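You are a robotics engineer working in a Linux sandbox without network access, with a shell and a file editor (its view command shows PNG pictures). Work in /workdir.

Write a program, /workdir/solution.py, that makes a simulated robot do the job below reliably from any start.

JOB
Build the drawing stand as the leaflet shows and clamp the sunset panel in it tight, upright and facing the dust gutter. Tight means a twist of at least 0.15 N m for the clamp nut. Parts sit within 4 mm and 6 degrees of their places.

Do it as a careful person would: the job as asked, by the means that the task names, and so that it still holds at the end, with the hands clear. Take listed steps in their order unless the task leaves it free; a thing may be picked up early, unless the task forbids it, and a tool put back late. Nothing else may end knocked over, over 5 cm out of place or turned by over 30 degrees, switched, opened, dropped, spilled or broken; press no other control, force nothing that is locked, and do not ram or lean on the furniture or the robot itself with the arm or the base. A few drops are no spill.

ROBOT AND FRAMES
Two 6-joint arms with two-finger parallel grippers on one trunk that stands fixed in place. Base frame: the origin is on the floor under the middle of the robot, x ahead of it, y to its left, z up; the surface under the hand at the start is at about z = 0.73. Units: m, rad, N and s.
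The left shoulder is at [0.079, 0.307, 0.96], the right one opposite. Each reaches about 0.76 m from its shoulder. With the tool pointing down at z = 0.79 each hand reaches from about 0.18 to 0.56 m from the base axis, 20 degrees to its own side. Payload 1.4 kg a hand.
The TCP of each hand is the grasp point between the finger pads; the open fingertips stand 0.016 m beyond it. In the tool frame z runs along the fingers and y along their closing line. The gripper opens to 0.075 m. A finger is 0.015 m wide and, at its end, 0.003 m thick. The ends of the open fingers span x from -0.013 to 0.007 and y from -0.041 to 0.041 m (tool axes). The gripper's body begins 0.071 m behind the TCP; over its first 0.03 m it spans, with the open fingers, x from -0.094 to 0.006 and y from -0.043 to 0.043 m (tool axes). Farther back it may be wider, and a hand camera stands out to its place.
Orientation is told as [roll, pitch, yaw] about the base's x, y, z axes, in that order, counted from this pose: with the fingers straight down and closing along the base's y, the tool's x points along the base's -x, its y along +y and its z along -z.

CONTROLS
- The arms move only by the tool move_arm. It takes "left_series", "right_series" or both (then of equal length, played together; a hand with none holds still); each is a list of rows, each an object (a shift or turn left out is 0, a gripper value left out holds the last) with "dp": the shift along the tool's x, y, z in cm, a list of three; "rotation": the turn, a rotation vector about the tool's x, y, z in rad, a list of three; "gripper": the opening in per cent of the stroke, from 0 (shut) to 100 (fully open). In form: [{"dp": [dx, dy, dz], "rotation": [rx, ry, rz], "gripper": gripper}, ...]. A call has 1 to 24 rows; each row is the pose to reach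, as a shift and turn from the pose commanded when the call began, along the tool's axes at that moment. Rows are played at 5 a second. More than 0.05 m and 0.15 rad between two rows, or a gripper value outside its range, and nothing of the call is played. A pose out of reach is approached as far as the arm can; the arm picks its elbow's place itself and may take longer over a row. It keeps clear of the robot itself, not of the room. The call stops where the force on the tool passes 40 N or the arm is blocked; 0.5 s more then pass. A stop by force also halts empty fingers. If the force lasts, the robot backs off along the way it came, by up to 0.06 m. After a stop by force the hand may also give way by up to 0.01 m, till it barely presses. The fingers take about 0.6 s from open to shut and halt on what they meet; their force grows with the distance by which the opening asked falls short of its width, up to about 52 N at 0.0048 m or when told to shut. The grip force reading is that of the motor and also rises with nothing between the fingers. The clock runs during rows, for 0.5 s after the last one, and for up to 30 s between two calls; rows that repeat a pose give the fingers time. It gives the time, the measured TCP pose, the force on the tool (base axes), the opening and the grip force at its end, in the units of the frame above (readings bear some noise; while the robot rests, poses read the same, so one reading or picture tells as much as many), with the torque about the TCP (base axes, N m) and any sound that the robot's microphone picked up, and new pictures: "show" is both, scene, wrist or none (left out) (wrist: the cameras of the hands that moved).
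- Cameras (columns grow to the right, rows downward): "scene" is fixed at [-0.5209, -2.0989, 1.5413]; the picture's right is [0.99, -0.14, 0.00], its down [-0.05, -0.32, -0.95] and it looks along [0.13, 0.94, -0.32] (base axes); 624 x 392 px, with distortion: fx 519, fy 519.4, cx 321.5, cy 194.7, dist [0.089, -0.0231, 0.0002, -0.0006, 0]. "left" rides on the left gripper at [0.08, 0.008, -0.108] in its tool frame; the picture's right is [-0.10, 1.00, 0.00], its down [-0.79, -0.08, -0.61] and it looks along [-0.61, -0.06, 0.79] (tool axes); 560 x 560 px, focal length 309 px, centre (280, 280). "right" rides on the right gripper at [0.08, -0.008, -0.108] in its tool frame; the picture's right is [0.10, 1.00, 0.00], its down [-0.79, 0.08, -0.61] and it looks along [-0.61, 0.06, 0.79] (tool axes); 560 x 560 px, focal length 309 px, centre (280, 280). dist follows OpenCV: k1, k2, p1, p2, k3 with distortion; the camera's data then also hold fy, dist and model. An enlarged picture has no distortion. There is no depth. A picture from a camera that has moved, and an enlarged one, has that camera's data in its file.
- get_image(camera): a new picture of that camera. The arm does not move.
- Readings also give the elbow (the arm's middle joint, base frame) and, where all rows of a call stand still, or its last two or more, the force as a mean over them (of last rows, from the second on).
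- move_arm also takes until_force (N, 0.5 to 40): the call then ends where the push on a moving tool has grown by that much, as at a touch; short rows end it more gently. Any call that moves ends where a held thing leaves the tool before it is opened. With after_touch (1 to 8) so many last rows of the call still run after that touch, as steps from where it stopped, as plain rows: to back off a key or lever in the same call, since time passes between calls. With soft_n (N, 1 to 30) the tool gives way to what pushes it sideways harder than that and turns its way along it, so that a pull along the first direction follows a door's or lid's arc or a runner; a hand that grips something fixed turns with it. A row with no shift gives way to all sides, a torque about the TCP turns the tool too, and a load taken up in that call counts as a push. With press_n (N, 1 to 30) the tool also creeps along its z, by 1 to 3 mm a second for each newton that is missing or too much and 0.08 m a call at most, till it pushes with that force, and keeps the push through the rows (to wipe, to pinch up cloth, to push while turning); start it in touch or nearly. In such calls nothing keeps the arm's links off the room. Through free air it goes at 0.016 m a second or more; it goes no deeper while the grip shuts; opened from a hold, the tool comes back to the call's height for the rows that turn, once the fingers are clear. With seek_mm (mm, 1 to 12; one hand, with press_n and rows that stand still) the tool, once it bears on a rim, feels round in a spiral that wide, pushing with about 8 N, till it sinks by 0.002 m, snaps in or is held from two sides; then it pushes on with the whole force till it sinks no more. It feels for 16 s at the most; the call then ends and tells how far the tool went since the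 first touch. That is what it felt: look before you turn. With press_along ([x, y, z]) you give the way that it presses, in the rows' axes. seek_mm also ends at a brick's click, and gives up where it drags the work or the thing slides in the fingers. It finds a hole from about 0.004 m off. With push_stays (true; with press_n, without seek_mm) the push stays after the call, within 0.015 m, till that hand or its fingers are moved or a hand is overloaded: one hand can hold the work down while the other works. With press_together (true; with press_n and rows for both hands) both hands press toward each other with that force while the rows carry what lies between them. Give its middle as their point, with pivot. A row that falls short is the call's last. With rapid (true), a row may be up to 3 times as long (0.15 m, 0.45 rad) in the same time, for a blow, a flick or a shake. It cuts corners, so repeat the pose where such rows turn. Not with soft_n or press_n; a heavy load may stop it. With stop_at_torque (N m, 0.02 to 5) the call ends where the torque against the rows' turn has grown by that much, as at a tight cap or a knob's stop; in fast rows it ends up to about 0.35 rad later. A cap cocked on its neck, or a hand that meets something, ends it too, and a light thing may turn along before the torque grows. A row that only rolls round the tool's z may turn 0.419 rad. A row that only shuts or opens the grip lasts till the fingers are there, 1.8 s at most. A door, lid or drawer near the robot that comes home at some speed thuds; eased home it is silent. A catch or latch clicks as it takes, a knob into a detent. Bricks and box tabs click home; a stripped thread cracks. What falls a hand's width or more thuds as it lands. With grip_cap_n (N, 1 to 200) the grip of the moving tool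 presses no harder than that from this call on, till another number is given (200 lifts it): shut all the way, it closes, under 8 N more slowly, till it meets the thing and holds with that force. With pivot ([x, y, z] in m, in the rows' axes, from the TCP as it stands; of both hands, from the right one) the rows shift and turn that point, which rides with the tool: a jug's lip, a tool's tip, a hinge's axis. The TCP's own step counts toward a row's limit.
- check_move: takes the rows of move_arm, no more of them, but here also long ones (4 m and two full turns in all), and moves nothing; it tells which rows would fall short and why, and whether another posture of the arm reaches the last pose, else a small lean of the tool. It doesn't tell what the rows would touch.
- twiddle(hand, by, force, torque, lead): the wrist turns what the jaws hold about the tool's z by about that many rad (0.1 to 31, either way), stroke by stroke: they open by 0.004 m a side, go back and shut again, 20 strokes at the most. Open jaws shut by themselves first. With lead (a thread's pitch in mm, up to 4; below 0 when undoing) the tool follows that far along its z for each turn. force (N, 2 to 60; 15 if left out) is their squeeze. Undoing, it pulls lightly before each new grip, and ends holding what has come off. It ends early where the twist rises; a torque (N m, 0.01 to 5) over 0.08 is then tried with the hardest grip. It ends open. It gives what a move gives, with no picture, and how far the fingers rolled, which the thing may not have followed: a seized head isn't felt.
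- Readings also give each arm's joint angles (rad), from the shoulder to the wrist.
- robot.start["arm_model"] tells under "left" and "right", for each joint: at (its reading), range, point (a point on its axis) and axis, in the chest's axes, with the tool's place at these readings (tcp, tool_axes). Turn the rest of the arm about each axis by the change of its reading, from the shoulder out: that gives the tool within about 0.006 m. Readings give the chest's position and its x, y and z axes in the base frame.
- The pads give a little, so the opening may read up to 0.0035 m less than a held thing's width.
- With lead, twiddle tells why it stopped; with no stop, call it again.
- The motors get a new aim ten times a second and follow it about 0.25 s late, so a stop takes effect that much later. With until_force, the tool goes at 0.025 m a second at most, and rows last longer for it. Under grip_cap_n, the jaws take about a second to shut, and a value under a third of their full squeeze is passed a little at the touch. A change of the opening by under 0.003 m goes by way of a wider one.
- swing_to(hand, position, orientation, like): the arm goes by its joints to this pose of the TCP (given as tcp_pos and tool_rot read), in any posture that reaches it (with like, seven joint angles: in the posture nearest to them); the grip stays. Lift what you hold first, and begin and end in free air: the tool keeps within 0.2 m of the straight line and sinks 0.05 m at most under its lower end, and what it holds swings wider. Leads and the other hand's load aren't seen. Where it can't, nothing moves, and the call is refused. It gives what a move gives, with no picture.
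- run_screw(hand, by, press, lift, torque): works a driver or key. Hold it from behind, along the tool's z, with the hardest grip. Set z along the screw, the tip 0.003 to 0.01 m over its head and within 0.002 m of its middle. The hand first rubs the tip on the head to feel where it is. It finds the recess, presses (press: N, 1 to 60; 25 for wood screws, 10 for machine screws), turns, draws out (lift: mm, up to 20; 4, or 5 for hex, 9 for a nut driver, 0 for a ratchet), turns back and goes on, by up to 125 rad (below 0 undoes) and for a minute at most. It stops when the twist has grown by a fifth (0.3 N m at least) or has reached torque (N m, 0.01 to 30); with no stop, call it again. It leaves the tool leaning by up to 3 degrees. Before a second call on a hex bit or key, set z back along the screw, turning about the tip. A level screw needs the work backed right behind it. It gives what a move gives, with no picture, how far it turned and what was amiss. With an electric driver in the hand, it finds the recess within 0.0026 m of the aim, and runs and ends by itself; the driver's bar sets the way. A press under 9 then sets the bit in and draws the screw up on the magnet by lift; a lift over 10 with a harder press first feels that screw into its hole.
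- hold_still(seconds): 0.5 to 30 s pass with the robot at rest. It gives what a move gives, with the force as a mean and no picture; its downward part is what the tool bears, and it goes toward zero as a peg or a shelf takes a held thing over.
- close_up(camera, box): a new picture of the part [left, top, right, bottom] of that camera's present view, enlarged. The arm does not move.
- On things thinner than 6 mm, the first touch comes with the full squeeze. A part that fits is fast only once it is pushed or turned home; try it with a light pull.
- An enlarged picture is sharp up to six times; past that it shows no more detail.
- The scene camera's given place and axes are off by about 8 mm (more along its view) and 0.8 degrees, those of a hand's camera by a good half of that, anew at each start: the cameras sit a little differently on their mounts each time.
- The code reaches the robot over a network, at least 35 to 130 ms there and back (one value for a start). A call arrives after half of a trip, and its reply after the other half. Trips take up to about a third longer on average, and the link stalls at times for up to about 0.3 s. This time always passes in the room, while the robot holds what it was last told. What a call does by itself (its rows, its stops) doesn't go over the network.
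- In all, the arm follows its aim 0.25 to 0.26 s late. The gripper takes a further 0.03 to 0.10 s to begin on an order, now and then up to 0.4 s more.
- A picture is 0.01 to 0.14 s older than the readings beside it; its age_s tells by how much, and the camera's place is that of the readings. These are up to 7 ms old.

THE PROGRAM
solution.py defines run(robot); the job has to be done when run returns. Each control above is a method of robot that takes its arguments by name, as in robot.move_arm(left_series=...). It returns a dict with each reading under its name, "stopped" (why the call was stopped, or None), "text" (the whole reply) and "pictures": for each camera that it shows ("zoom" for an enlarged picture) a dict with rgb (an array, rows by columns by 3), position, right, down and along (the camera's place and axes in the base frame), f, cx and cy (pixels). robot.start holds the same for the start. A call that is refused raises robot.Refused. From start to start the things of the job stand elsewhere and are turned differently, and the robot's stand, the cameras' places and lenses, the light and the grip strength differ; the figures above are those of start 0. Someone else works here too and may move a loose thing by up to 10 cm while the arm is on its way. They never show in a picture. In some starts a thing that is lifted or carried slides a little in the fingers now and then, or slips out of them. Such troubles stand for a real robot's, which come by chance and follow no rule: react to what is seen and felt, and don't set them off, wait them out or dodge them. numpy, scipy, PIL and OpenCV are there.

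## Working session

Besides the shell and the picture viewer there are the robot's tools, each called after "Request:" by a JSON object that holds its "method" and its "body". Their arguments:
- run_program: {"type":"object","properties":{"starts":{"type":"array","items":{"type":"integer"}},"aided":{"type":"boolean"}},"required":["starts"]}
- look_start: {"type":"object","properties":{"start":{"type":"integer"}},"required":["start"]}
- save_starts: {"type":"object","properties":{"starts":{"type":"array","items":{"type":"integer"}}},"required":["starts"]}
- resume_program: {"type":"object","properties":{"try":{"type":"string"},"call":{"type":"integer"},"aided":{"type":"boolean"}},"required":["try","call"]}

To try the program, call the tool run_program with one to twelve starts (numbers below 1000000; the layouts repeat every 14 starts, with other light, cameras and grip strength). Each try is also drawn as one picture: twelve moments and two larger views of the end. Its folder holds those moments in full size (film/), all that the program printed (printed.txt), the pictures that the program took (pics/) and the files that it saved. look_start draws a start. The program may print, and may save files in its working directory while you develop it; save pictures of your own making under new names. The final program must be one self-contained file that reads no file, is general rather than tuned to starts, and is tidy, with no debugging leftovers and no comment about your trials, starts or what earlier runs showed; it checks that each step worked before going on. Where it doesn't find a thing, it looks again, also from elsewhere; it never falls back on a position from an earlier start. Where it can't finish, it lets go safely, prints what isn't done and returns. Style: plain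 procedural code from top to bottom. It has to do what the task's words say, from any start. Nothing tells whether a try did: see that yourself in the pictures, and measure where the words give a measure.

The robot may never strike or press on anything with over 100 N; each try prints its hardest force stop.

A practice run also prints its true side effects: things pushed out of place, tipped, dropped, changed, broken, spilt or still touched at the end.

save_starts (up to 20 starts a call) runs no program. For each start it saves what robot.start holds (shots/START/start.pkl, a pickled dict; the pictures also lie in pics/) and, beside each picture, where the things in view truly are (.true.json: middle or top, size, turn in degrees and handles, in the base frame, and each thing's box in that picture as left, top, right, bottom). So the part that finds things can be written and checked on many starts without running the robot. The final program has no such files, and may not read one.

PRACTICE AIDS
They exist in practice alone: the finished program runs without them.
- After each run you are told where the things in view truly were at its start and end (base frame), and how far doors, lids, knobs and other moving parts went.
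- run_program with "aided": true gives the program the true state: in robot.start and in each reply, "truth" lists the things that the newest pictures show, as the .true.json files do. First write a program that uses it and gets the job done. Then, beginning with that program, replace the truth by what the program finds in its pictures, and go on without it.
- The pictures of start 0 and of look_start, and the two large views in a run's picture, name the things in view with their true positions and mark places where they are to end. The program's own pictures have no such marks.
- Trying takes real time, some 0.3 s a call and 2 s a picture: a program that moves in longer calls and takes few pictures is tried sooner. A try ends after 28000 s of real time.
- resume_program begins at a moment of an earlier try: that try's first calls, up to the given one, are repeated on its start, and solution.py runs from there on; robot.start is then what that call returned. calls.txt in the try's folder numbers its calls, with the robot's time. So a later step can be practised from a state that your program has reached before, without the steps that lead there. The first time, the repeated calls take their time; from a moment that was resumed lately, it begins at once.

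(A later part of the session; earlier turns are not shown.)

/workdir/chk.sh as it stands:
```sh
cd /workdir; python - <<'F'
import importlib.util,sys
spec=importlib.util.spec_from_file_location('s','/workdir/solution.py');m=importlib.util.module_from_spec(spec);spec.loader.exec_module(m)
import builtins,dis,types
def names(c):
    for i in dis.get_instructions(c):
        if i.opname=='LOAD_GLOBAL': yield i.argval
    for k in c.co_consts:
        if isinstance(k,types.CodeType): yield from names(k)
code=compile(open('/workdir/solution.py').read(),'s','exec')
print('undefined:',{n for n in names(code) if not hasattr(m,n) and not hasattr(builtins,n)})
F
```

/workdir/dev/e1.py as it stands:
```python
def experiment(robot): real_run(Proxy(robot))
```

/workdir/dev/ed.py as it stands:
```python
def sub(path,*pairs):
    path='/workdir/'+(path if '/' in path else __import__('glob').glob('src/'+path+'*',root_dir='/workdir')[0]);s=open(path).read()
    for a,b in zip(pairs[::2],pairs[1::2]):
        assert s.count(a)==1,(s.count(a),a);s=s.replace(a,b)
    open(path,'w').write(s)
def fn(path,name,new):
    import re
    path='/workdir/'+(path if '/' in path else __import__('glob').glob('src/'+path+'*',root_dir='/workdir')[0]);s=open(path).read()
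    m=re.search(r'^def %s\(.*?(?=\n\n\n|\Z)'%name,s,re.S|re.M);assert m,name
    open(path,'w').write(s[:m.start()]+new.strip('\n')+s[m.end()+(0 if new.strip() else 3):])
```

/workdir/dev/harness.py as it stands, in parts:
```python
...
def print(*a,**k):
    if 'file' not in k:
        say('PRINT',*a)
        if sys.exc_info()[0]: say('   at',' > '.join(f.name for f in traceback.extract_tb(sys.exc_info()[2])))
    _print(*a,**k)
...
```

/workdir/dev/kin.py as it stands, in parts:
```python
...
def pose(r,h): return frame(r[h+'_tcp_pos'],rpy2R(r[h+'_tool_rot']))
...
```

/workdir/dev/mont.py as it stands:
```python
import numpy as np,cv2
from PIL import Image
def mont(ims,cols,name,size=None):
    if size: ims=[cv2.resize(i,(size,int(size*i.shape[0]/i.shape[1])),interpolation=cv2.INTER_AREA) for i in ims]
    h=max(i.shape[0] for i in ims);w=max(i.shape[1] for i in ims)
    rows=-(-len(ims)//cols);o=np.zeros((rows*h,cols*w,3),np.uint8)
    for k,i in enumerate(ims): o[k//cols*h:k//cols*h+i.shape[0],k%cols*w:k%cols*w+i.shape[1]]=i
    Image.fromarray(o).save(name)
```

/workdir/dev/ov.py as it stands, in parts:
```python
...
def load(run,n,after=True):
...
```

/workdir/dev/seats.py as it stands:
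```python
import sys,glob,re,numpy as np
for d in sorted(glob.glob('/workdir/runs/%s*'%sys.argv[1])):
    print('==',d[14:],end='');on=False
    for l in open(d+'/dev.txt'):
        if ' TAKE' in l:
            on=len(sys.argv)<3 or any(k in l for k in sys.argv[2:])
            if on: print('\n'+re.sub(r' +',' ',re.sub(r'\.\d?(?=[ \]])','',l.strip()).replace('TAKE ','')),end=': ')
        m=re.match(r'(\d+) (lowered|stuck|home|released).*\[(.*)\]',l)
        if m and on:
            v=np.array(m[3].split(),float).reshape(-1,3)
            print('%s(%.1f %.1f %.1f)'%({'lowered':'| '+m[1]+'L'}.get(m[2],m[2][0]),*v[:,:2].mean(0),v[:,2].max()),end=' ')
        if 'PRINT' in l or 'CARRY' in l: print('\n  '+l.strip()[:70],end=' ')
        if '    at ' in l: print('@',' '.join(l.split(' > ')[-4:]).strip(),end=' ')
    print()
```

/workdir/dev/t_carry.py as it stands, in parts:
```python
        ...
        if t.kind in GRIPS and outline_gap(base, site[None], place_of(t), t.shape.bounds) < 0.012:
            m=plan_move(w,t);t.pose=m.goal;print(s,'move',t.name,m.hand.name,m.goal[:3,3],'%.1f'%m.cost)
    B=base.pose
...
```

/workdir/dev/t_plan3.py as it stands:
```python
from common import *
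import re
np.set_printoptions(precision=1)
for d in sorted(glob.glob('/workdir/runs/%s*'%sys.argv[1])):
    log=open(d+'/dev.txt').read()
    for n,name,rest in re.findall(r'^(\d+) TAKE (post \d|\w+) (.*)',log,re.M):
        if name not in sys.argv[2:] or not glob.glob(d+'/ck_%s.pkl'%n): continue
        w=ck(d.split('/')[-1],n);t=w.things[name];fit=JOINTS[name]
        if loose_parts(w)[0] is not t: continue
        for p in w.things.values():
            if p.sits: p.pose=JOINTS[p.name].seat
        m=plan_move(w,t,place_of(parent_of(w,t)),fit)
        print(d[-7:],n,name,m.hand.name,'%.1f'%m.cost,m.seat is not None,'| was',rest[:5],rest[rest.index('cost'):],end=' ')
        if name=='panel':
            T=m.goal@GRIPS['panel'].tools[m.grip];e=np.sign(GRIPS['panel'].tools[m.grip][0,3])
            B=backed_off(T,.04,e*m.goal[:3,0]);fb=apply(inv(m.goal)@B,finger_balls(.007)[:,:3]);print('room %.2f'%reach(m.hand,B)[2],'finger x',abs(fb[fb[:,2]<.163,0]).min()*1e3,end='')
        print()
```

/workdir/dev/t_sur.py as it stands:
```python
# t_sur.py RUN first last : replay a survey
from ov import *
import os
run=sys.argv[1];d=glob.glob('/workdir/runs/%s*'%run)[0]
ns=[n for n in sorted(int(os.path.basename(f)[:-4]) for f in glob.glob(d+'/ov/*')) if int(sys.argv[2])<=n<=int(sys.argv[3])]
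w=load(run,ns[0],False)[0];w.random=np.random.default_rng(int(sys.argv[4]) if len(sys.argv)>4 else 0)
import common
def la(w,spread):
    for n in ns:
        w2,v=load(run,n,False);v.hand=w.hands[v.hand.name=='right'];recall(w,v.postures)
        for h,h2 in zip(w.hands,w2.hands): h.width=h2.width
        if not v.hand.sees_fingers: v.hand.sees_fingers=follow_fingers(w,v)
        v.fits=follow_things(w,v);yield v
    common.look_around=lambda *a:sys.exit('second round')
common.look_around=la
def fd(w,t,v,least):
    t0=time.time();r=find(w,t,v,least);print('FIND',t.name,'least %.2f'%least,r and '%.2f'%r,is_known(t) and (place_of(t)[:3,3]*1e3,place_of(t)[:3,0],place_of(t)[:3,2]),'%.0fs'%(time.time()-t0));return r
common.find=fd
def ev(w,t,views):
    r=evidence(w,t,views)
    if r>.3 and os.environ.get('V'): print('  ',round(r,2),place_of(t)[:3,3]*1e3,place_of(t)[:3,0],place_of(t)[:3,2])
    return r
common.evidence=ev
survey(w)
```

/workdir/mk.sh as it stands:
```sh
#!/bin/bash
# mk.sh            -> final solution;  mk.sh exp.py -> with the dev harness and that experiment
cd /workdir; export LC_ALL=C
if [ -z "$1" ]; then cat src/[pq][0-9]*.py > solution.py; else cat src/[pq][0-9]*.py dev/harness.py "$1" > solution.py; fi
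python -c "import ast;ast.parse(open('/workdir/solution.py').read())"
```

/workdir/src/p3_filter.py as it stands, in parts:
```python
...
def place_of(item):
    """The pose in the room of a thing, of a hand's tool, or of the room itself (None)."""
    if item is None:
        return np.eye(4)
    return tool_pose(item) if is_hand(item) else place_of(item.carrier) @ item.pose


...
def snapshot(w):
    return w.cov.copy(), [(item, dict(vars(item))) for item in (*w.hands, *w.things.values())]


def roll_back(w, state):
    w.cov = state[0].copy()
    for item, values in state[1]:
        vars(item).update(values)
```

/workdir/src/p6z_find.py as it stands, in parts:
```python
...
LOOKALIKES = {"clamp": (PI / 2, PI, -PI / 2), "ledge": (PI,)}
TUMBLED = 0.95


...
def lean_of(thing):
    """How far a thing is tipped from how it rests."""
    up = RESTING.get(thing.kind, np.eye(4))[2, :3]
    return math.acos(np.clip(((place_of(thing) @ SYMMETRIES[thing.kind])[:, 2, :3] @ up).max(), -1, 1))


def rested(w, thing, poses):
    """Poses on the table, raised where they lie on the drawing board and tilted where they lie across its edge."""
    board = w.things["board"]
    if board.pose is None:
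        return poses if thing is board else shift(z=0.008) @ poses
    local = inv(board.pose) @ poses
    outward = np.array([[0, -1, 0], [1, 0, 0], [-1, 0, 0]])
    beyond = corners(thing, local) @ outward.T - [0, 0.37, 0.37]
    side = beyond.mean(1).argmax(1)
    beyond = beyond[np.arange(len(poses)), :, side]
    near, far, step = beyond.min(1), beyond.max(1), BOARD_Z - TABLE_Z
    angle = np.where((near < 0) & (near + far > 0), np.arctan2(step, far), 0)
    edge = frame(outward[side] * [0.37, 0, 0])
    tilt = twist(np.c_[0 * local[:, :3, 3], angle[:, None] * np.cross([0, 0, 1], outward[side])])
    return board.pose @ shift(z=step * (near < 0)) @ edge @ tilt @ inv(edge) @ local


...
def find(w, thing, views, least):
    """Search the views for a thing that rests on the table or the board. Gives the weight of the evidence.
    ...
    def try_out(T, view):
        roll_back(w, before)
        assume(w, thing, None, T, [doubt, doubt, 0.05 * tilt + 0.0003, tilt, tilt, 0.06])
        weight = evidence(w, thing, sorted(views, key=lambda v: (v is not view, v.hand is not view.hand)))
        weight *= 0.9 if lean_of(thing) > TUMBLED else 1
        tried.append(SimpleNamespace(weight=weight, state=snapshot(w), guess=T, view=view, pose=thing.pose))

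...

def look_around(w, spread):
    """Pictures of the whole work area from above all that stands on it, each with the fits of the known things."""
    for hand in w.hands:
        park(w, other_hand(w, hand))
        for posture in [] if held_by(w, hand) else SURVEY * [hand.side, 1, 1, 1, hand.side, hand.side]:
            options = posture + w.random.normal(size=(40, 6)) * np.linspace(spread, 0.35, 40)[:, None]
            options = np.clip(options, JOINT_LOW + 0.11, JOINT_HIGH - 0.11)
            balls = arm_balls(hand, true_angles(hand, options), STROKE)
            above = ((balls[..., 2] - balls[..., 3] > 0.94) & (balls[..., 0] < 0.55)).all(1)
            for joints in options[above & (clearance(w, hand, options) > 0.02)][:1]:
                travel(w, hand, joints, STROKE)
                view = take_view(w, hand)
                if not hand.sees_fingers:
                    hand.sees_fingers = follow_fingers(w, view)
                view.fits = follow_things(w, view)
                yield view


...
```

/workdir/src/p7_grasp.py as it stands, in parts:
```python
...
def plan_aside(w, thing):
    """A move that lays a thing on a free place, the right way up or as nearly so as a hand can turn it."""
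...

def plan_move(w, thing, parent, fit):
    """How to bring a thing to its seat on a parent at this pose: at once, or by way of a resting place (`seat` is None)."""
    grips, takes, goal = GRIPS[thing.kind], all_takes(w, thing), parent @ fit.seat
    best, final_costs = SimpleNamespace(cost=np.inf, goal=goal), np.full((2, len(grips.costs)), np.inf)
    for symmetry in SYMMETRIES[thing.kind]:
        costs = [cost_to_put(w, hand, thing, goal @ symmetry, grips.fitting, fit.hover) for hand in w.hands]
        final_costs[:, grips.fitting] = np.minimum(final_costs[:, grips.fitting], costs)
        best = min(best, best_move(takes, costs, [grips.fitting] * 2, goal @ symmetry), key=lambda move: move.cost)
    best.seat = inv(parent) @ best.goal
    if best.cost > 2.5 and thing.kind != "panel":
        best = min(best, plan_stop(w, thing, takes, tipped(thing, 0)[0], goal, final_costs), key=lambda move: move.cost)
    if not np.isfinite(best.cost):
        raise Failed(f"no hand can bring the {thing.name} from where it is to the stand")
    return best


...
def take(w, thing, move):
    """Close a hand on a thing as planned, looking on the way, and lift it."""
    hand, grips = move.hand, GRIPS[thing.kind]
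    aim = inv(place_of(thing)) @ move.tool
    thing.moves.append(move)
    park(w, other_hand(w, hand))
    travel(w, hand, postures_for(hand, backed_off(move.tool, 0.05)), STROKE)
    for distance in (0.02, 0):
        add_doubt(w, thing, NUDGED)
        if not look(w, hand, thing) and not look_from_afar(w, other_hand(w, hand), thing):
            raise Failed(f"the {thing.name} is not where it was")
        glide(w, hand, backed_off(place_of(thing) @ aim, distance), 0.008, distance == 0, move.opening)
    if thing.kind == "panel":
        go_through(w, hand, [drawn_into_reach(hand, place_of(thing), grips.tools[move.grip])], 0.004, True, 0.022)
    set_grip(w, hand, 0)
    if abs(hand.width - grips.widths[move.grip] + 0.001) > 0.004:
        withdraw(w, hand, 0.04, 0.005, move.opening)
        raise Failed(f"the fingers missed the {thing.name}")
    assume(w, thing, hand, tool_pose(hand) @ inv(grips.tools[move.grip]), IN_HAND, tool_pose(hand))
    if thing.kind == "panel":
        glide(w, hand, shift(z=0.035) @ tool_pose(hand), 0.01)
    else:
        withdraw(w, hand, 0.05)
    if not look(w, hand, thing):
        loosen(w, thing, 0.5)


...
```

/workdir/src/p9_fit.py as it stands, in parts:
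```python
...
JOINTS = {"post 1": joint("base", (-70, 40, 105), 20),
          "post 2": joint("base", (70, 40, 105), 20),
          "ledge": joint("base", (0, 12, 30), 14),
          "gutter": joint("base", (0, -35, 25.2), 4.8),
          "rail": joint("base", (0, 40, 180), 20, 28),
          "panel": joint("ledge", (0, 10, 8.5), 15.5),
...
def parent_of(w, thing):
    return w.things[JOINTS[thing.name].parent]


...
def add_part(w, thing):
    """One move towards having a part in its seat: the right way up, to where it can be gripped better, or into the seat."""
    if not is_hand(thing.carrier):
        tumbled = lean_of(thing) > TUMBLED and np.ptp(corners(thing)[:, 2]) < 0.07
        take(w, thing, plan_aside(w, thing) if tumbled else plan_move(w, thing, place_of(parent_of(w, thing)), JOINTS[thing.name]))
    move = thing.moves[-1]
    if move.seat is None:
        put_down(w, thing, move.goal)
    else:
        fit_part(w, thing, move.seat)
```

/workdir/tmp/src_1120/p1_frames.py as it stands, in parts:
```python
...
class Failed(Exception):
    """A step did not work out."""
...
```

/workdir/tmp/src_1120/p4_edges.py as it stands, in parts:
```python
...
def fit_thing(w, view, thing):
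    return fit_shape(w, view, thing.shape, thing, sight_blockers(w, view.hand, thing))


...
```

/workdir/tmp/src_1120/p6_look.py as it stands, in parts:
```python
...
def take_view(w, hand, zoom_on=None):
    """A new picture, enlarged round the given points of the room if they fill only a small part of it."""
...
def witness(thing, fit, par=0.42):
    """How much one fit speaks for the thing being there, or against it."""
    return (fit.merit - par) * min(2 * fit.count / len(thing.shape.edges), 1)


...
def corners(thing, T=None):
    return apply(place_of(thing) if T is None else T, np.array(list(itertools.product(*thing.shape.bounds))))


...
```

```bash
cd /workdir/dev; export OMP_NUM_THREADS=1; python - <<'E'
from ed import *
sub('p6z','weight *= 0.9 if lean_of(thing) > TUMBLED else 1','weight *= 0.75 if has_tumbled(thing) else 1','TUMBLED = 0.95\n','',
'''def rested(''','''def has_tumbled(thing):
    return lean_of(thing) > 0.95 and np.ptp(corners(thing)[:, 2]) < 0.07


def rested(''',
'''def look_around(''','''def lies_otherwise(w, hand, thing):
    """Whether a close look shows a thing in another pose than was thought. From afar, its sides are much alike."""
    view = take_view(w, hand)
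    fit = fit_thing(w, view, thing)
    return bool(fit and find(w, thing, [view], max(witness(thing, fit), 0.15) + 0.03))


def look_around(''')
sub('p9','''        tumbled = lean_of(thing) > TUMBLED and np.ptp(corners(thing)[:, 2]) < 0.07
        take(w, thing, plan_aside(w, thing) if tumbled else plan_move(w, thing, place_of(parent_of(w, thing)), JOINTS[thing.name]))
''','''        take(w, thing, plan_aside(w, thing) if has_tumbled(thing) else plan_move(w, thing))
''')
sub('p7','''def plan_move(w, thing, parent, fit):
    """How to bring a thing to its seat on a parent at this pose: at once, or by way of a resting place (`seat` is None)."""
''','''def plan_move(w, thing):
    """How to bring a part to its seat: at once, or by way of a resting place (then the move's `seat` is None)."""
    fit, parent = JOINTS[thing.name], place_of(parent_of(w, thing))
''','''STROKE)
    for distance in (0.02, 0):''','''STROKE)
    if has_tumbled(thing) and lies_otherwise(w, hand, thing):
        raise Failed(f"the {thing.name} lies otherwise than it seemed")
    for distance in (0.02, 0):''')
sub('dev/t_plan3.py','plan_move(w,t,place_of(parent_of(w,t)),fit)','plan_move(w,t)')
E
cat > t_tmp.py <<'E'
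from ov import *
import common
for run,n,name in [('048_start7',266,'rail'),('048_start7',224,'rail'),('048_start7',65,'clamp'),('048_start7',101,'clamp'),('048_start3',106,'clamp'),('048_start3',148,'clamp'),('048_start4',103,'nut')]:
    w,v=load(run,n,False);common.take_view=lambda *a:v;t=w.things[name]
    print(run,n,name,has_tumbled(t),lies_otherwise(w,v.hand,t),t.pose[:3,2])
E
python t_tmp.py > ../tmp/o1 2>&1 &
python t_sur.py 048_start4 76 101;python t_sur.py 048_start3 78 103;  python t_sur.py 048_start3 40 65; python t_sur.py 048_start7 1 26; wait; cat ../tmp/o1
```

```text
FIND nut least 0.30 0.43 (array([ 335.79, -346.21,  742.47]), array([-0.03,  0.01,  1.  ]), array([-0.19, -0.98,  0.01])) 11s
FIND nut least 0.53 None (array([ 335.79, -346.21,  742.47]), array([-0.03,  0.01,  1.  ]), array([-0.19, -0.98,  0.01])) 11s
FIND clamp least 0.30 1.07 (array([414.32, 319.54, 758.58]), array([ 0.91, -0.39,  0.15]), array([ 0.17,  0.01, -0.99])) 14s
FIND gutter least 0.30 1.64 (array([320.62, 178.61, 733.81]), array([ 1.  , -0.02, -0.  ]), array([-0.  , -0.06,  1.  ])) 17s
FIND base least 0.30 2.18 (array([348.68,  27.47, 739.42]), array([0.68, 0.73, 0.03]), array([-0.04, -0.  ,  1.  ])) 5s
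FIND board least 0.30 1.61 (array([385.26,  25.17, 730.25]), array([-0., -1.,  0.]), array([0., 0., 1.])) 5s
FIND ledge least 0.30 2.10 (array([405.55, 336.14, 740.02]), array([-0.22,  0.98, -0.  ]), array([0., 0., 1.])) 3s
FIND post 1 least 0.30 2.45 (array([ 472.57, -225.31,  746.68]), array([-1.  , -0.  , -0.01]), array([-0.,  1.,  0.])) 5s
FIND post 2 least 0.30 1.91 (array([ 416.14, -225.24,  748.42]), array([-1.  , -0.  , -0.02]), array([-0.,  1.,  0.])) 5s
FIND rail least 0.30 3.77 (array([ 528.  , -224.81,  738.94]), array([ 0., -1., -0.]), array([ 0., -0.,  1.])) 3s
FIND block least 0.30 1.28 (array([ 605.88, -174.76,  738.91]), array([-0.,  1.,  0.]), array([-0., -0.,  1.])) 3s
FIND panel least 0.30 1.44 (array([ 603.45, -174.76,  748.57]), array([-0., -1., -0.]), array([ 0.04, -0.  ,  1.  ])) 4s
FIND clamp least 0.30 2.39 (array([506.78, 322.82, 738.65]), array([ 0.26, -0.96, -0.  ]), array([-0., -0.,  1.])) 5s
FIND gutter least 0.30 2.67 (array([560.39,  75.56, 738.09]), array([-0.13,  0.99, -0.  ]), array([0.03, 0.  , 1.  ])) 7s
FIND nut least 0.30 1.48 (array([ 658.83, -394.4 ,  729.84]), array([ 0.95, -0.31,  0.05]), array([-0.04,  0.04,  1.  ])) 3s
048_start7 266 rail True True [-0.01 -0.99 -0.14]
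048_start7 224 rail True False [ 1.    0.02 -0.06]
048_start7 65 clamp True False [-0. -0. -1.]
048_start7 101 clamp True False [ 0.11  0.02 -0.99]
048_start3 106 clamp True False [ 0.16  0.01 -0.99]
048_start3 148 clamp True False [ 0.5  -0.86 -0.01]
048_start4 103 nut True True [-0.26 -0.96 -0.02]
```

```bash
cd /workdir/dev; python - <<'E'
from ed import *
fn('p6z','lies_otherwise','''
def lies_otherwise(w, hand, thing):
    """Whether a close look shows a thing with its top elsewhere than was thought. From afar, its sides are much alike."""
    view = take_view(w, hand)
    fit, before, top = fit_thing(w, view, thing), snapshot(w), thing.pose[:3, 2]
    if fit and find(w, thing, [view], max(witness(thing, fit), 0.15) + 0.03) and thing.pose[:3, 2] @ top < 0.8:
        return True
    roll_back(w, before)
    return False
''')
E
cd ..
./mk.sh dev/e1.py; ./chk.sh; rm -rf tmp/src_1150; cp -r src tmp/src_1150
```

```text
undefined: set()
```

Request:
{"method": "run_program", "body": {"starts": [45,47,50,52]}}

```text
start 45: the program ran to its end; ended at 1053 s after 559 calls; force stops 0; side effects: none; picture: runs/049_start45/film.png
truly, at the start (base frame, m): stand base middle [0.423, 0.033, 0.76], turned 3.0 degrees; stand post middle [0.467, -0.175, 0.748], turned -180.0 degrees; stand post middle [0.523, -0.175, 0.748], turned -180.0 degrees; head rail middle [0.579, -0.175, 0.762], turned -90.0 degrees; grooved ledge middle [0.529, 0.35, 0.751], turned -102.0 degrees; dust gutter middle [0.259, 0.29, 0.74], turned -88.0 degrees; sunset panel middle [0.659, -0.125, 0.829], turned -90.0 degrees; panel clamp middle [0.644, 0.346, 0.75], turned -143.0 degrees; clamp nut middle [0.288, -0.126, 0.737], turned -16.0 degrees; drawing board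 middle [0.682, 0.075, 0.734], turned -90.0 degrees
truly, at the end (base frame, m): stand base middle [0.323, -0.102, 0.752], turned -88.0 degrees; stand post middle [0.365, -0.171, 0.835], turned -90.0 degrees; stand post middle [0.361, -0.031, 0.835], turned -90.0 degrees; head rail middle [0.363, -0.1, 0.933], turned -89.0 degrees; grooved ledge middle [0.335, -0.101, 0.772], turned -89.0 degrees; dust gutter middle [0.288, -0.104, 0.765], turned 92.0 degrees; sunset panel middle [0.345, -0.099, 0.85], turned -89.0 degrees; panel clamp middle [0.355, -0.101, 0.931], turned -89.0 degrees; clamp nut middle [0.363, -0.1, 0.949], turned -172.0 degrees; press nut middle [0.485, 0.5, 0.737], turned -90.0 degrees; rammer middle [0.552, 0.483, 0.756], turned -90.0 degrees; press nut middle [0.485, 0.57, 0.737], turned -90.0 degrees; rammer middle [0.552, 0.535, 0.756], turned -90.0 degrees
Trouble: the clamp is not where it was
The stand is built and the panel is clamped; the nut took 0.46 N m.

start 47: the program ran to its end; ended at 989 s after 535 calls; force stops 0; side effects: none; picture: runs/049_start47/film.png
truly, at the start (base frame, m): stand base middle [0.376, -0.084, 0.76], turned 179.0 degrees; stand post middle [0.417, -0.325, 0.748], turned -180.0 degrees; stand post middle [0.473, -0.325, 0.748], turned -180.0 degrees; head rail middle [0.262, -0.266, 0.753], turned -132.0 degrees; grooved ledge middle [0.353, 0.112, 0.748], turned -132.0 degrees; dust gutter middle [0.495, 0.185, 0.749], turned -90.0 degrees; sunset panel middle [0.609, -0.275, 0.829], turned -90.0 degrees; panel clamp middle [0.579, 0.082, 0.75], turned -58.0 degrees; clamp nut middle [0.536, -0.441, 0.746], turned -33.0 degrees; press nut middle [0.435, 0.35, 0.737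], turned -90.0 degrees; drawing board middle [0.632, -0.075, 0.734], turned -90.0 degrees; rammer middle [0.502, 0.333, 0.756], turned -90.0 degrees
truly, at the end (base frame, m): stand base middle [0.308, -0.097, 0.752], turned -93.0 degrees; stand post middle [0.345, -0.169, 0.835], turned -94.0 degrees; stand post middle [0.351, -0.029, 0.835], turned -94.0 degrees; head rail middle [0.348, -0.099, 0.934], turned -93.0 degrees; grooved ledge middle [0.32, -0.098, 0.772], turned -93.0 degrees; dust gutter middle [0.272, -0.096, 0.765], turned -93.0 degrees; sunset panel middle [0.33, -0.099, 0.85], turned -93.0 degrees; panel clamp middle [0.34, -0.098, 0.931], turned -93.0 degrees; clamp nut middle [0.348, -0.099, 0.949], turned -178.0 degrees; press nut middle [0.435, 0.35, 0.737], turned -90.0 degrees; press nut middle [0.435, 0.42, 0.737], turned -90.0 degrees; rammer middle [0.502, 0.385, 0.756], turned -90.0 degrees; rammer middle [0.502, 0.333, 0.756], turned -90.0 degrees; rammer middle [0.502, 0.437, 0.756], turned -90.0 degrees; rammer middle [0.548, 0.359, 0.756], turned -90.0 degrees; rammer holder middle [0.525, 0.385, 0.74], turned -90.0 degrees
The stand is built and the panel is clamped; the nut took 0.39 N m.

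start 50: the program ran to its end; ended at 1512 s after 767 calls; force stops 0; side effects: none; picture: runs/049_start50/film.png
truly, at the start (base frame, m): stand base middle [0.509, 0.11, 0.761], turned 6.0 degrees; stand post middle [0.477, -0.123, 0.748], turned 180.0 degrees; stand post middle [0.533, -0.123, 0.748], turned 180.0 degrees; head rail middle [0.573, -0.328, 0.753], turned 161.0 degrees; grooved ledge middle [0.349, 0.39, 0.742], turned -89.0 degrees; dust gutter middle [0.557, 0.387, 0.749], turned -90.0 degrees; sunset panel middle [0.669, -0.074, 0.829], turned -90.0 degrees; panel clamp middle [0.665, 0.327, 0.75], turned -117.0 degrees
truly, at the end (base frame, m): stand base middle [0.324, -0.103, 0.752], turned -91.0 degrees; stand post middle [0.362, -0.179, 0.836], turned 89.0 degrees; stand post middle [0.365, -0.033, 0.835], turned -91.0 degrees; head rail middle [0.363, -0.117, 0.944], turned -91.0 degrees; grooved ledge middle [0.336, -0.104, 0.772], turned 89.0 degrees; dust gutter middle [0.288, -0.103, 0.765], turned -91.0 degrees; sunset panel middle [0.673, 0.188, 0.877], turned -38.0 degrees; panel clamp middle [0.665, 0.327, 0.75], turned -117.0 degrees; clamp nut middle [0.702, -0.192, 0.746], turned -59.0 degrees; press nut middle [0.485, 0.55, 0.737], turned -90.0 degrees; rammer middle [0.552, 0.533, 0.756], turned -90.0 degrees
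Trouble: the ledge slipped out of the fingers
Trouble: the panel does not go into its seat
Trouble: a pose is out of the left arm's reach
Trouble: a pose is out of the left arm's reach
Trouble: a pose is out of the left arm's reach
Trouble: a pose is out of the left arm's reach
Trouble: a pose is out of the left arm's reach
Trouble: a pose is out of the left arm's reach
Trouble: a pose is out of the left arm's reach
Trouble: a pose is out of the left arm's reach
Trouble: a pose is out of the left arm's reach
Trouble: a pose is out of the left arm's reach
Trouble: a pose is out of the left arm's reach
Trouble: a pose is out of the left arm's reach
Trouble: a pose is out of the left arm's reach
Trouble: a pose is out of the left arm's reach
Trouble: the left arm did not get there (it fell short)
Not done: the panel is not in its place; the clamp is not in its place; the nut is not in its place; the nut is not tight.

start 52: the program ran to its end; ended at 1141 s after 597 calls; force stops 0; side effects: none; picture: runs/049_start52/film.png
truly, at the start (base frame, m): stand base middle [0.432, 0.056, 0.761], turned 174.0 degrees; stand post middle [0.467, -0.175, 0.748], turned -180.0 degrees; stand post middle [0.523, -0.175, 0.748], turned -180.0 degrees; head rail middle [0.652, -0.334, 0.759], turned -46.0 degrees; grooved ledge middle [0.426, 0.393, 0.75], turned -130.0 degrees; dust gutter middle [0.545, 0.335, 0.749], turned -90.0 degrees; sunset panel middle [0.659, -0.125, 0.829], turned -90.0 degrees; panel clamp middle [0.672, 0.154, 0.75], turned 159.0 degrees; clamp nut middle [0.387, -0.079, 0.737], turned -166.0 degrees
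truly, at the end (base frame, m): stand base middle [0.329, -0.099, 0.752], turned -90.0 degrees; stand post middle [0.368, -0.169, 0.835], turned -92.0 degrees; stand post middle [0.37, -0.029, 0.835], turned -91.0 degrees; head rail middle [0.369, -0.098, 0.934], turned 89.0 degrees; grooved ledge middle [0.341, -0.099, 0.772], turned -91.0 degrees; dust gutter middle [0.294, -0.098, 0.765], turned -90.0 degrees; sunset panel middle [0.351, -0.097, 0.85], turned -91.0 degrees; panel clamp middle [0.361, -0.098, 0.931], turned -90.0 degrees; clamp nut middle [0.369, -0.098, 0.949], turned 14.0 degrees; press nut middle [0.485, 0.5, 0.737], turned -90.0 degrees; rammer middle [0.552, 0.483, 0.756], turned -90.0 degrees; press nut middle [0.485, 0.57, 0.737], turned -90.0 degrees; rammer middle [0.552, 0.535, 0.756], turned -90.0 degrees
The stand is built and the panel is clamped; the nut took 0.37 N m.
```

```bash
cd /workdir; grep -nE "TAKE|PRINT|   at|FIND|STEP|END|released|in hand" runs/049_start50/dev.txt | cut -d: -f2- | cut -c1-200 | head -70
```

```text
0 STEP ['post 1'] base 0.0 post 1 0.0 post 2 0.0 ledge 0.0 gutter 0.0 rail 0.0 panel 0.0 clamp 0.0 nut 0.0 block 0.0 board 0.0
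26 FIND base least 0.30 3.10 (array([507.6, 110.4, 740.3]), 6)
26 FIND board least 0.30 2.78 (array([446.6, 127. , 730.2]), -90)
26 FIND ledge least 0.30 1.92 (array([347.6, 390.5, 730.5]), -89)
26 FIND post 1 least 0.30 2.88 (array([ 532. , -123.7,  747. ]), 0)
26 FIND post 2 least 0.30 2.37 (array([ 475.4, -123.5,  748.2]), 180)
26 FIND rail least 0.30 3.34 (array([ 573. , -330.4,  729.5]), -19)
26 FIND block least 0.30 1.16 (array([665.9, -74.1, 738.9]), -90)
26 FIND panel least 0.30 1.95 (array([664.2, -73. , 747.9]), -90)
26 FIND clamp least 0.30 2.29 (array([664.3, 328. , 737.5]), -117)
26 FIND gutter least 0.30 1.86 (array([556.1, 388.6, 736.1]), -90)
26 FIND nut least 0.30 1.52 (array([ 701.2, -191.7,  738.6]), 177)
26 STEP ['post 1']
43 STEP ['post 1']
63 STEP ['post 1']
63 TAKE post 1 right [    0.      9.     45.8 -1144.7 -1144.7 -1249.2] skew 0.00 cost 1.5 True
74 in hand [  1.9   0.2   0.4  -4.7 -29.5  12.6]
94 STEP ['post 1']
96 released True [-0.5 -0.1  0.7 -0.3 -0.1  0.7 -0.5 -0.3  0.7 -0.3 -0.3  0.7]
96 STEP ['post 2']
96 TAKE post 2 left [   0.     8.4   32.1 -681.4  681.4 1461.2] skew 0.00 cost 1.8 True
106 in hand [  1.    0.1  -0.6   1.8  -1.9 -12. ]
146 STEP ['post 2']
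148 released True [ 0.8 -0.3  1.4  0.9 -0.3  1.3  0.8 -0.4  1.5  0.9 -0.4  1.4]
148 STEP ['ledge']
148 TAKE ledge left [ -31.     0.    21.9    0.  -174.5    0. ] skew 0.00 cost 4.2 True
159 in hand [ 2.9  0.1  1.4  4.7  1.9 -6.8]
160 PRINT Trouble: the ledge slipped out of the fingers
160    at attempt > next_move > next_move > add_part > fit_part > bring_over_seat > travel > go_through > play > check_holds
188 FIND ledge least 0.30 1.76 (array([368.9, 227.8, 754.5]), 114)
188 STEP ['ledge']
188 TAKE ledge right [  -44.9     0.      0.1 -2902.5     0.   1202.2] skew 0.00 cost 24.7 [355.  225.  762.4]
191 FIND ledge least 0.35 None (array([368.9, 227.8, 754.5]), 114)
198 in hand [-0.6  0.1 -2.5 -1.9  2.5  6.3]
203 STEP ['ledge'] ledge -0.5
231 FIND ledge least 0.30 1.79 (array([378.8, 241.5, 755. ]), -58)
231 STEP ['ledge']
231 TAKE ledge right [  44.9    0.     0.1    0.  2356.2    0. ] skew 0.15 cost 25.8 [250.  270.  762.4]
234 FIND ledge least 0.32 None (array([378.8, 241.5, 755. ]), -58)
241 in hand [  2.6  -0.7  -1.3 -24.9   8.2  10.3]
246 STEP ['ledge'] ledge -0.5
274 FIND ledge least 0.30 1.03 (array([263.6, 288.9, 729.9]), 153)
274 STEP ['ledge']
274 TAKE ledge left [  -1.6    0.    21.8 -410.1    0.  3114.7] skew 0.00 cost 6.1 [250. 180. 730.]
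283 in hand [ -0.7  -1.5 -14.9   1.3   0.7   3. ]
290 STEP ['ledge']
290 TAKE ledge right [  31.    -0.    21.9  273.8   -0.  3129.6] skew 0.00 cost 4.1 True
300 in hand [-3.3 -0.1 -0.6 -0.7 -5.7  5.3]
318 STEP ['ledge']
320 released True [ 0.1 -0.2  0.   0.1 -0.2 -0.1  0.1 -0.3  0.3  0.1 -0.3  0.2]
320 STEP ['gutter']
320 TAKE gutter left [  -1.6    0.    22.9    0.  -174.5    0. ] skew 0.00 cost 0.1 True
330 in hand [  1.   -0.8   2.8 -18.    9.9   4.1]
366 STEP ['gutter']
368 released True [ 0.1 -0.6  0.7 -0.  -0.6  0.3  0.1 -0.2  0.1 -0.  -0.2 -0.3]
368 STEP ['rail']
368 TAKE rail right [  -1.6    0.    19.8    0.  -261.8    0. ] skew 0.00 cost 0.2 True
378 in hand [ -0.3  -0.   -1.7  -6.7 -16.5   4.9]
397 STEP ['rail']
399 released True [ 0.8 -0.2  0.6  0.8 -0.2  0.6  0.8 -0.3  0.4  0.8 -0.3  0.4]
399 STEP ['panel']
399 TAKE panel left [  -90.6     0.     72.8     0.  -1309.      0. ] skew 0.30 cost 1.5 True
411 in hand [ 0.2 -0.  -0.8  0.1  9.3 -2.8]
531 PRINT Trouble: the panel does not go into its seat
531    at attempt > next_move > next_move > add_part > fit_part > put_into_seat
546 FIND base least 0.63 None (array([ 322.2, -103.3,  731.5]), -91)
546 FIND block least 0.30 1.78 (array([648.3, -71.2, 739. ]), -81)
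546 FIND base least 0.63 None (array([ 322.1, -103.3,  731.6]), -91)
546 STEP ['panel']
553 PRINT Trouble: a pose is out of the left arm's reach
```

```bash
cd /workdir; python dev/seats.py 049 | cut -c1-220; grep END runs/049*/dev.txt
```

```text
== 049_start45
26 nut right [ 0 0 19 -0 -0 -1570] skew 0.00 cost 21 [ 285 -270 730]: 
  40 CARRY [422.8  33.4 739. ] [ 325. -100.  730.] cost 3.2 
59 post 1 right [ 0 8 -71 -1702 1702 793] skew 0.00 cost 0 True: | 88L(0.3 1.1 20.0) s(-0.2 -3.5 20.8) | 101L(1.5 0.6 15.3) h(0.8 -0.2 0.5) r(0.6 -0.1 0.7) 
112 post 2 right [ 0 8 71 -681 -681 -1461] skew 0.00 cost 0 True: | 142L(-0.3 2.5 18.4) h(0.0 -0.2 0.8) r(0.3 0.0 0.3) 
153 ledge left [ -31 0 21 0 -174 0 ] skew 0.00 cost 4 True: | 179L(0.1 -0.6 11.0) h(-0.1 0.7 1.0) r(-0.2 0.8 0.1) 
189 gutter left [-0 0 23 0 -0 0] skew 0.00 cost 0 True: r(0.1 0.7 0.5) 
232 rail right [ 1 0 19 0 261 0 ] skew 0.15 cost 0 True: | 254L(2.0 -1.3 15.7) h(1.8 -0.1 1.0) r(0.3 -0.1 0.6) 
264 panel left [ -90 0 72 0 -1309 0 ] skew 0.30 cost 1 True: | 292L(-2.5 0.5 11.6) h(-1.5 0.3 0.2) r(-2.0 0.0 1.7) 
305 clamp left [ 3 -0 20 813 -0 3034] skew 0.00 cost 2 [495 -90 739]: 
  312 PRINT Trouble: the clamp is not where it was @ next_move add_part take take 
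338 clamp left [ -0 -0 23 68 -68 1569] skew 0.00 cost 1 [355 90 730]: 
353 clamp right [ 1 -0 20 410 -0 3114] skew 0.00 cost 0 True: | 373L(-0.4 -0.1 20.0) h(1.0 -0.3 0.5) r(0.5 -0.3 -0.0) 
384 nut right [ -1 0 18 -251 33 2869] skew 0.00 cost 0 True: | 406L(-0.9 -1.5 3.5) h(-0.3 -0.1 0.5) r(-0.3 0.0 0.4) 
  559 PRINT The stand is built and the panel is clamped; the nut took 0. 
== 049_start47
26 ledge left [-0 0 22 0 -0 0] skew 0.00 cost 21 [355 180 730]: 
41 rail right [ -20 0 20 -137 0 3138] skew 0.00 cost 21 [ 285 -315 730]: 
  57 CARRY [376.3 -81.3 738.9] [ 313.9 -100.   730. ] cost 2.4 
76 post 1 right [ 0 8 -71 -1702 1702 793] skew 0.00 cost 1 True: | 100L(0.1 -0.5 16.1) h(0.3 -0.1 0.8) r(0.4 -0.3 0.9) 
111 post 2 right [ 0 8 -71 -1702 1702 793] skew 0.00 cost 1 True: | 136L(0.8 -1.3 15.1) h(0.9 -0.5 0.7) r(0.9 -0.4 -0.1) 
147 ledge left [ -31 0 21 0 -174 0 ] skew 0.00 cost 4 True: | 180L(0.3 0.1 6.6) h(-0.4 -0.5 1.0) r(-0.3 -0.4 0.4) 
189 gutter left [ 0 0 23 0 87 0 ] skew 0.00 cost 0 True: r(0.1 -0.4 -0.5) 
230 rail right [ -19 -0 20 137 -0 3138] skew 0.00 cost 0 True: | 251L(-1.6 0.1 15.1) h(-0.6 0.8 0.9) r(-0.5 0.3 0.7) 
262 panel right [ 86 0 59 0 959 0 ] skew 0.45 cost 1 True: | 287L(2.7 0.2 12.5) h(-0.1 -0.1 -0.8) r(0.2 -0.1 -0.6) 
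328 clamp left [ -2 0 20 0 -436 0 ] skew 0.00 cost 0 True: | 354L(-1.1 -1.1 18.3) h(-0.6 -0.5 0.9) r(-0.3 -0.1 0.0) 
364 nut right [ -0 0 19 -91 52 2092] skew 0.00 cost 0 True: | 387L(-0.2 -0.8 4.6) h(-0.2 0.0 0.4) r(0.2 -0.2 0.3) 
  535 PRINT The stand is built and the panel is clamped; the nut took 0. 
== 049_start50
  26 CARRY [507.1 110.7 739.4] [380.1  80.  736. ] cost 4.8 
  43 CARRY [375.6  79.7 737.6] [ 325. -100.  730.] cost 2.2 
63 post 1 right [ 0 9 45 -1144 -1144 -1249] skew 0.00 cost 1 True: | 85L(-1.6 -1.2 16.0) h(-0.9 -0.1 1.7) r(-0.4 -0.2 0.7) 
96 post 2 left [ 0 8 32 -681 681 1461] skew 0.00 cost 1 True: | 118L(-0.9 -0.6 20.5) s(0.6 -3.7 21.4) | 138L(1.3 -1.4 14.3) h(0.5 -0.1 2.1) r(0.8 -0.3 1.5) 
148 ledge left [ -31 0 21 0 -174 0 ] skew 0.00 cost 4 True: 
  160 PRINT Trouble: the ledge slipped out of the fingers @ travel go_through play check_holds 
188 ledge right [ -44 0 0 -2902 0 1202] skew 0.00 cost 24 [355 225 762]: 
231 ledge right [ 44 0 0 0 2356 0 ] skew 0.15 cost 25 [250 270 762]: 
274 ledge left [ -1 0 21 -410 0 3114] skew 0.00 cost 6 [250 180 730]: 
290 ledge right [ 31 -0 21 273 -0 3129] skew 0.00 cost 4 True: | 311L(0.2 -0.7 9.1) h(0.3 -0.5 0.3) r(0.1 -0.2 0.3) 
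320 gutter left [ -1 0 22 0 -174 0 ] skew 0.00 cost 0 True: r(0.1 -0.4 0.7) 
368 rail right [ -1 0 19 0 -261 0 ] skew 0.00 cost 0 True: | 389L(1.6 -1.2 15.1) h(1.3 -0.5 0.6) r(0.8 -0.2 0.6) 
399 panel left [ -90 0 72 0 -1309 0 ] skew 0.30 cost 1 True: | 431L(-2.6 1.7 13.5) h(-0.9 0.1 17.7) | 449L(-2.1 1.7 13.6) h(0.5 -2.9 17.9) | 477L(-1.2 4.1 15.9) s(0.2 2.9 17.1) | 488L(-0.6 0.6 14.6) s(1.0 -1.0 16.9) | 50
  531 PRINT Trouble: the panel does not go into its seat @ next_move add_part fit_part put_into_seat 
  553 PRINT Trouble: a pose is out of the left arm's reach @ line_up settle glide postures_for 
  575 PRINT Trouble: a pose is out of the left arm's reach @ line_up settle glide postures_for 
  590 PRINT Trouble: a pose is out of the left arm's reach @ add_part fit_part bring_over_seat postures_for 
  604 PRINT Trouble: a pose is out of the left arm's reach @ add_part fit_part bring_over_seat postures_for 
  618 PRINT Trouble: a pose is out of the left arm's reach @ add_part fit_part bring_over_seat postures_for 
  632 PRINT Trouble: a pose is out of the left arm's reach @ add_part fit_part bring_over_seat postures_for 
  646 PRINT Trouble: a pose is out of the left arm's reach @ add_part fit_part bring_over_seat postures_for 
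  660 PRINT Trouble: a pose is out of the left arm's reach @ add_part fit_part bring_over_seat postures_for 
  674 PRINT Trouble: a pose is out of the left arm's reach @ add_part fit_part bring_over_seat postures_for 
  688 PRINT Trouble: a pose is out of the left arm's reach @ add_part fit_part bring_over_seat postures_for 
  702 PRINT Trouble: a pose is out of the left arm's reach @ add_part fit_part bring_over_seat postures_for 
  716 PRINT Trouble: a pose is out of the left arm's reach @ add_part fit_part bring_over_seat postures_for 
  730 PRINT Trouble: a pose is out of the left arm's reach @ add_part fit_part bring_over_seat postures_for 
  744 PRINT Trouble: a pose is out of the left arm's reach @ add_part fit_part bring_over_seat postures_for 
  764 PRINT Trouble: the left arm did not get there (it fell short) @ put_down let_go withdraw go_through 
  767 PRINT Not done: the panel is not in its place; the clamp is not in 
== 049_start52
26 nut right [-0 0 19 0 -0 0] skew 0.00 cost 21 [ 320 -270 730]: 
  42 CARRY [432.6  55.  740. ] [350.1   0.  735.5] cost 2.9 
  62 CARRY [348.6   0.3 737.2] [ 325. -100.  730.] cost 0.8 
82 post 1 right [ 0 8 -71 -1702 1702 793] skew 0.00 cost 0 True: | 106L(0.1 -0.2 15.2) h(-0.5 -0.6 1.4) r(-0.4 0.0 0.8) 
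117 post 2 right [ 0 8 71 -681 -681 -1461] skew 0.00 cost 0 True: | 138L(0.2 0.2 16.0) h(0.0 -0.2 0.7) r(0.1 0.1 0.5) 
149 ledge left [ 0 -0 22 0 -0 3141] skew 0.00 cost 5 [530 90 739]: 
165 ledge left [ -31 0 21 0 -174 0 ] skew 0.00 cost 4 True: | 199L(0.6 0.3 9.5) h(-0.2 -0.2 0.4) r(-0.3 -0.4 0.2) 
208 gutter left [ -1 0 22 0 -174 0 ] skew 0.00 cost 0 True: r(-1.2 -0.5 0.4) 
246 rail right [ 4 -0 18 1202 -0 2902] skew 0.00 cost 0 True: | 272L(2.4 -1.6 13.9) h(1.8 -0.4 2.0) r(0.0 0.2 0.7) 
282 panel left [ -90 0 72 0 -1309 0 ] skew 0.30 cost 1 True: | 308L(-2.5 0.9 13.2) h(-1.3 -0.1 0.3) r(-1.6 -0.1 0.1) 
374 clamp left [ 3 -0 19 1074 -0 2952] skew 0.00 cost 2 [495 -90 739]: 
389 clamp right [ 2 -0 20 545 -0 3093] skew 0.00 cost 0 True: | 410L(1.2 -0.9 20.0) h(0.5 -0.5 0.4) r(0.6 -0.4 -0.1) 
421 nut right [ -1 -1 18 68 -165 783] skew 0.00 cost 0 True: | 444L(0.6 0.2 2.8) h(0.2 0.0 0.3) r(0.0 0.1 0.2) 
  597 PRINT The stand is built and the panel is clamped; the nut took 0. 
runs/049_start45/dev.txt:559 END real 1690s cpu 199
runs/049_start47/dev.txt:535 END real 1597s cpu 156
runs/049_start50/dev.txt:767 END real 2385s cpu 371
runs/049_start52/dev.txt:597 END real 1811s cpu 210
```

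```bash
cd /workdir; awk '($1>=188 && $1<=203) || ($1>=231&&$1<=246) || ($1>=274&&$1<=320)' runs/049_start50/dev.txt | grep -E "LOOK| mv" | sed -E 's/ (board|block|panel|post.|rail|clamp|nut|gutter|!board|!block|!panel|!post.|!gutter) [0-9,\/]+//g; s/M\[[^]]*\]//' | awk '$2=="LOOK" || ($1>=199&&$1<=203) || ($1>=242&&$1<=246) || ($1>=280&&$1<=290)' | cut -c1-130
```

```text
188 LOOK r f309 base 84,91/3/66
192 LOOK r f309 ledge 97,90/2/87
194 LOOK r f309 ledge 96,86/2/54
198 LOOK r f309 ledge 95,90/2/40
199  mv r17 p[379.5 191.4 797.9] F[ 1.7  1.7 -3.5]  w35.5 g60   
200 LOOK r f309 ledge 97,91/0/39
201  mv r7 p[381.1 190.1 766.4] F[-1.6 -1.6  1.4]  w35.5 g60   
202  mv r1 p[382.2 191.8 771.4] F[-0.4 -0.3  1.3]  w48.5 g0   
203  mv r6 p[368.4 157.8 786.3] F[ 0.9  2.  -2.5]  w48.5 g0   
231 LOOK r f309 base 84,91/2/45
235 LOOK r f309 ledge 94,79/0/86
237 LOOK r f309 ledge 88,71/0/54
241 LOOK r f309 ledge 97,92/5/41
242  mv r16 p[289.7 248.2 799.3] F[ 1.8  3.3 -4. ]  w35.7 g60   
243 LOOK r f309 ledge 87,87/0/41
244  mv r7 p[286.9 249.8 767.2] F[-1.2 -3.   1.2]  w35.7 g60   
245  mv r1 p[287.  250.8 770.5] F[ 0.3  0.2 -0.3]  w47.7 g0   
246  mv r6 p[290.5 213.1 784.3] F[ 1.1  1.2 -2.7]  w47.7 g0   
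274 LOOK r f309 base 90,87/1/141
277 LOOK l f309 ledge 68,63/2/146
279 LOOK l f309 ledge 60,59/0/126
280  mv l11 p[262.5 285.2 749.3] F[-0.8 -0.5  0.8]  w60.1 g0   
281  mv l1 p[262.6 285.4 749.4] F[0.1 0.  0.7]  w35.7 g60   
282  mv l6 p[268.3 281.5 796.9] F[ 0.8  0.  -2.1]  w35.7 g60   
283 LOOK l f309 ledge 57,44/6/83
284  mv l24 p[274.3 224.9 800.1] F[ 1.6 -0.7 -1.6]  w35.7 g61   
285  mv l5 p[245.  175.3 774.5] F[ 1.   1.4 -0.2]  w35.7 g60   
286 LOOK l f309 !ledge 51,44/1/83
287  mv l6 p[244.7 162.9 750.8] F[-2.1  9.4 30.2]  w35.7 g60   
288  mv l1 p[245.  165.5 748.3] F[-1.5  6.9 23.2]  w48.1 g3   
289  mv l6 p[246.5 180.  777.9] F[ 0.6  0.1 -0.6]  w47.7 g0   
290 LOOK l f309 ledge 62,58/2/128
294 LOOK r f309 ledge 67,60/1/166
296 LOOK r f309 ledge 67,59/0/170
300 LOOK r f309 ledge 60,53/3/125
302 LOOK r f309 base 96,90/1/59 ledge 59,50/0/137
305 LOOK r f309 base 98,95/0/79 ledge 55,48/0/118
306 LOOK l f849 base 98,97/2/143 ledge 88,84/1/117
309 LOOK r f309 base 96,93/0/85 ledge 55,49/0/120
310 LOOK l f862 base 100,98/1/133 ledge 91,87/0/117
315 LOOK r f309 base 92,92/2/99 !ledge 54,47/0/123
316 LOOK l f879 base 99,96/1/141 ledge 85,82/0/115
319 LOOK r f309 base 94,92/1/119 ledge 66,58/0/162
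320 LOOK l f879 base 100,98/1/142 ledge 80,72/2/157
```

```bash
cd /workdir/dev; OMP_NUM_THREADS=1 python ov.py 049_start50 277 283 294 319 -c 2 -s 650
```

```text
(no output)
```

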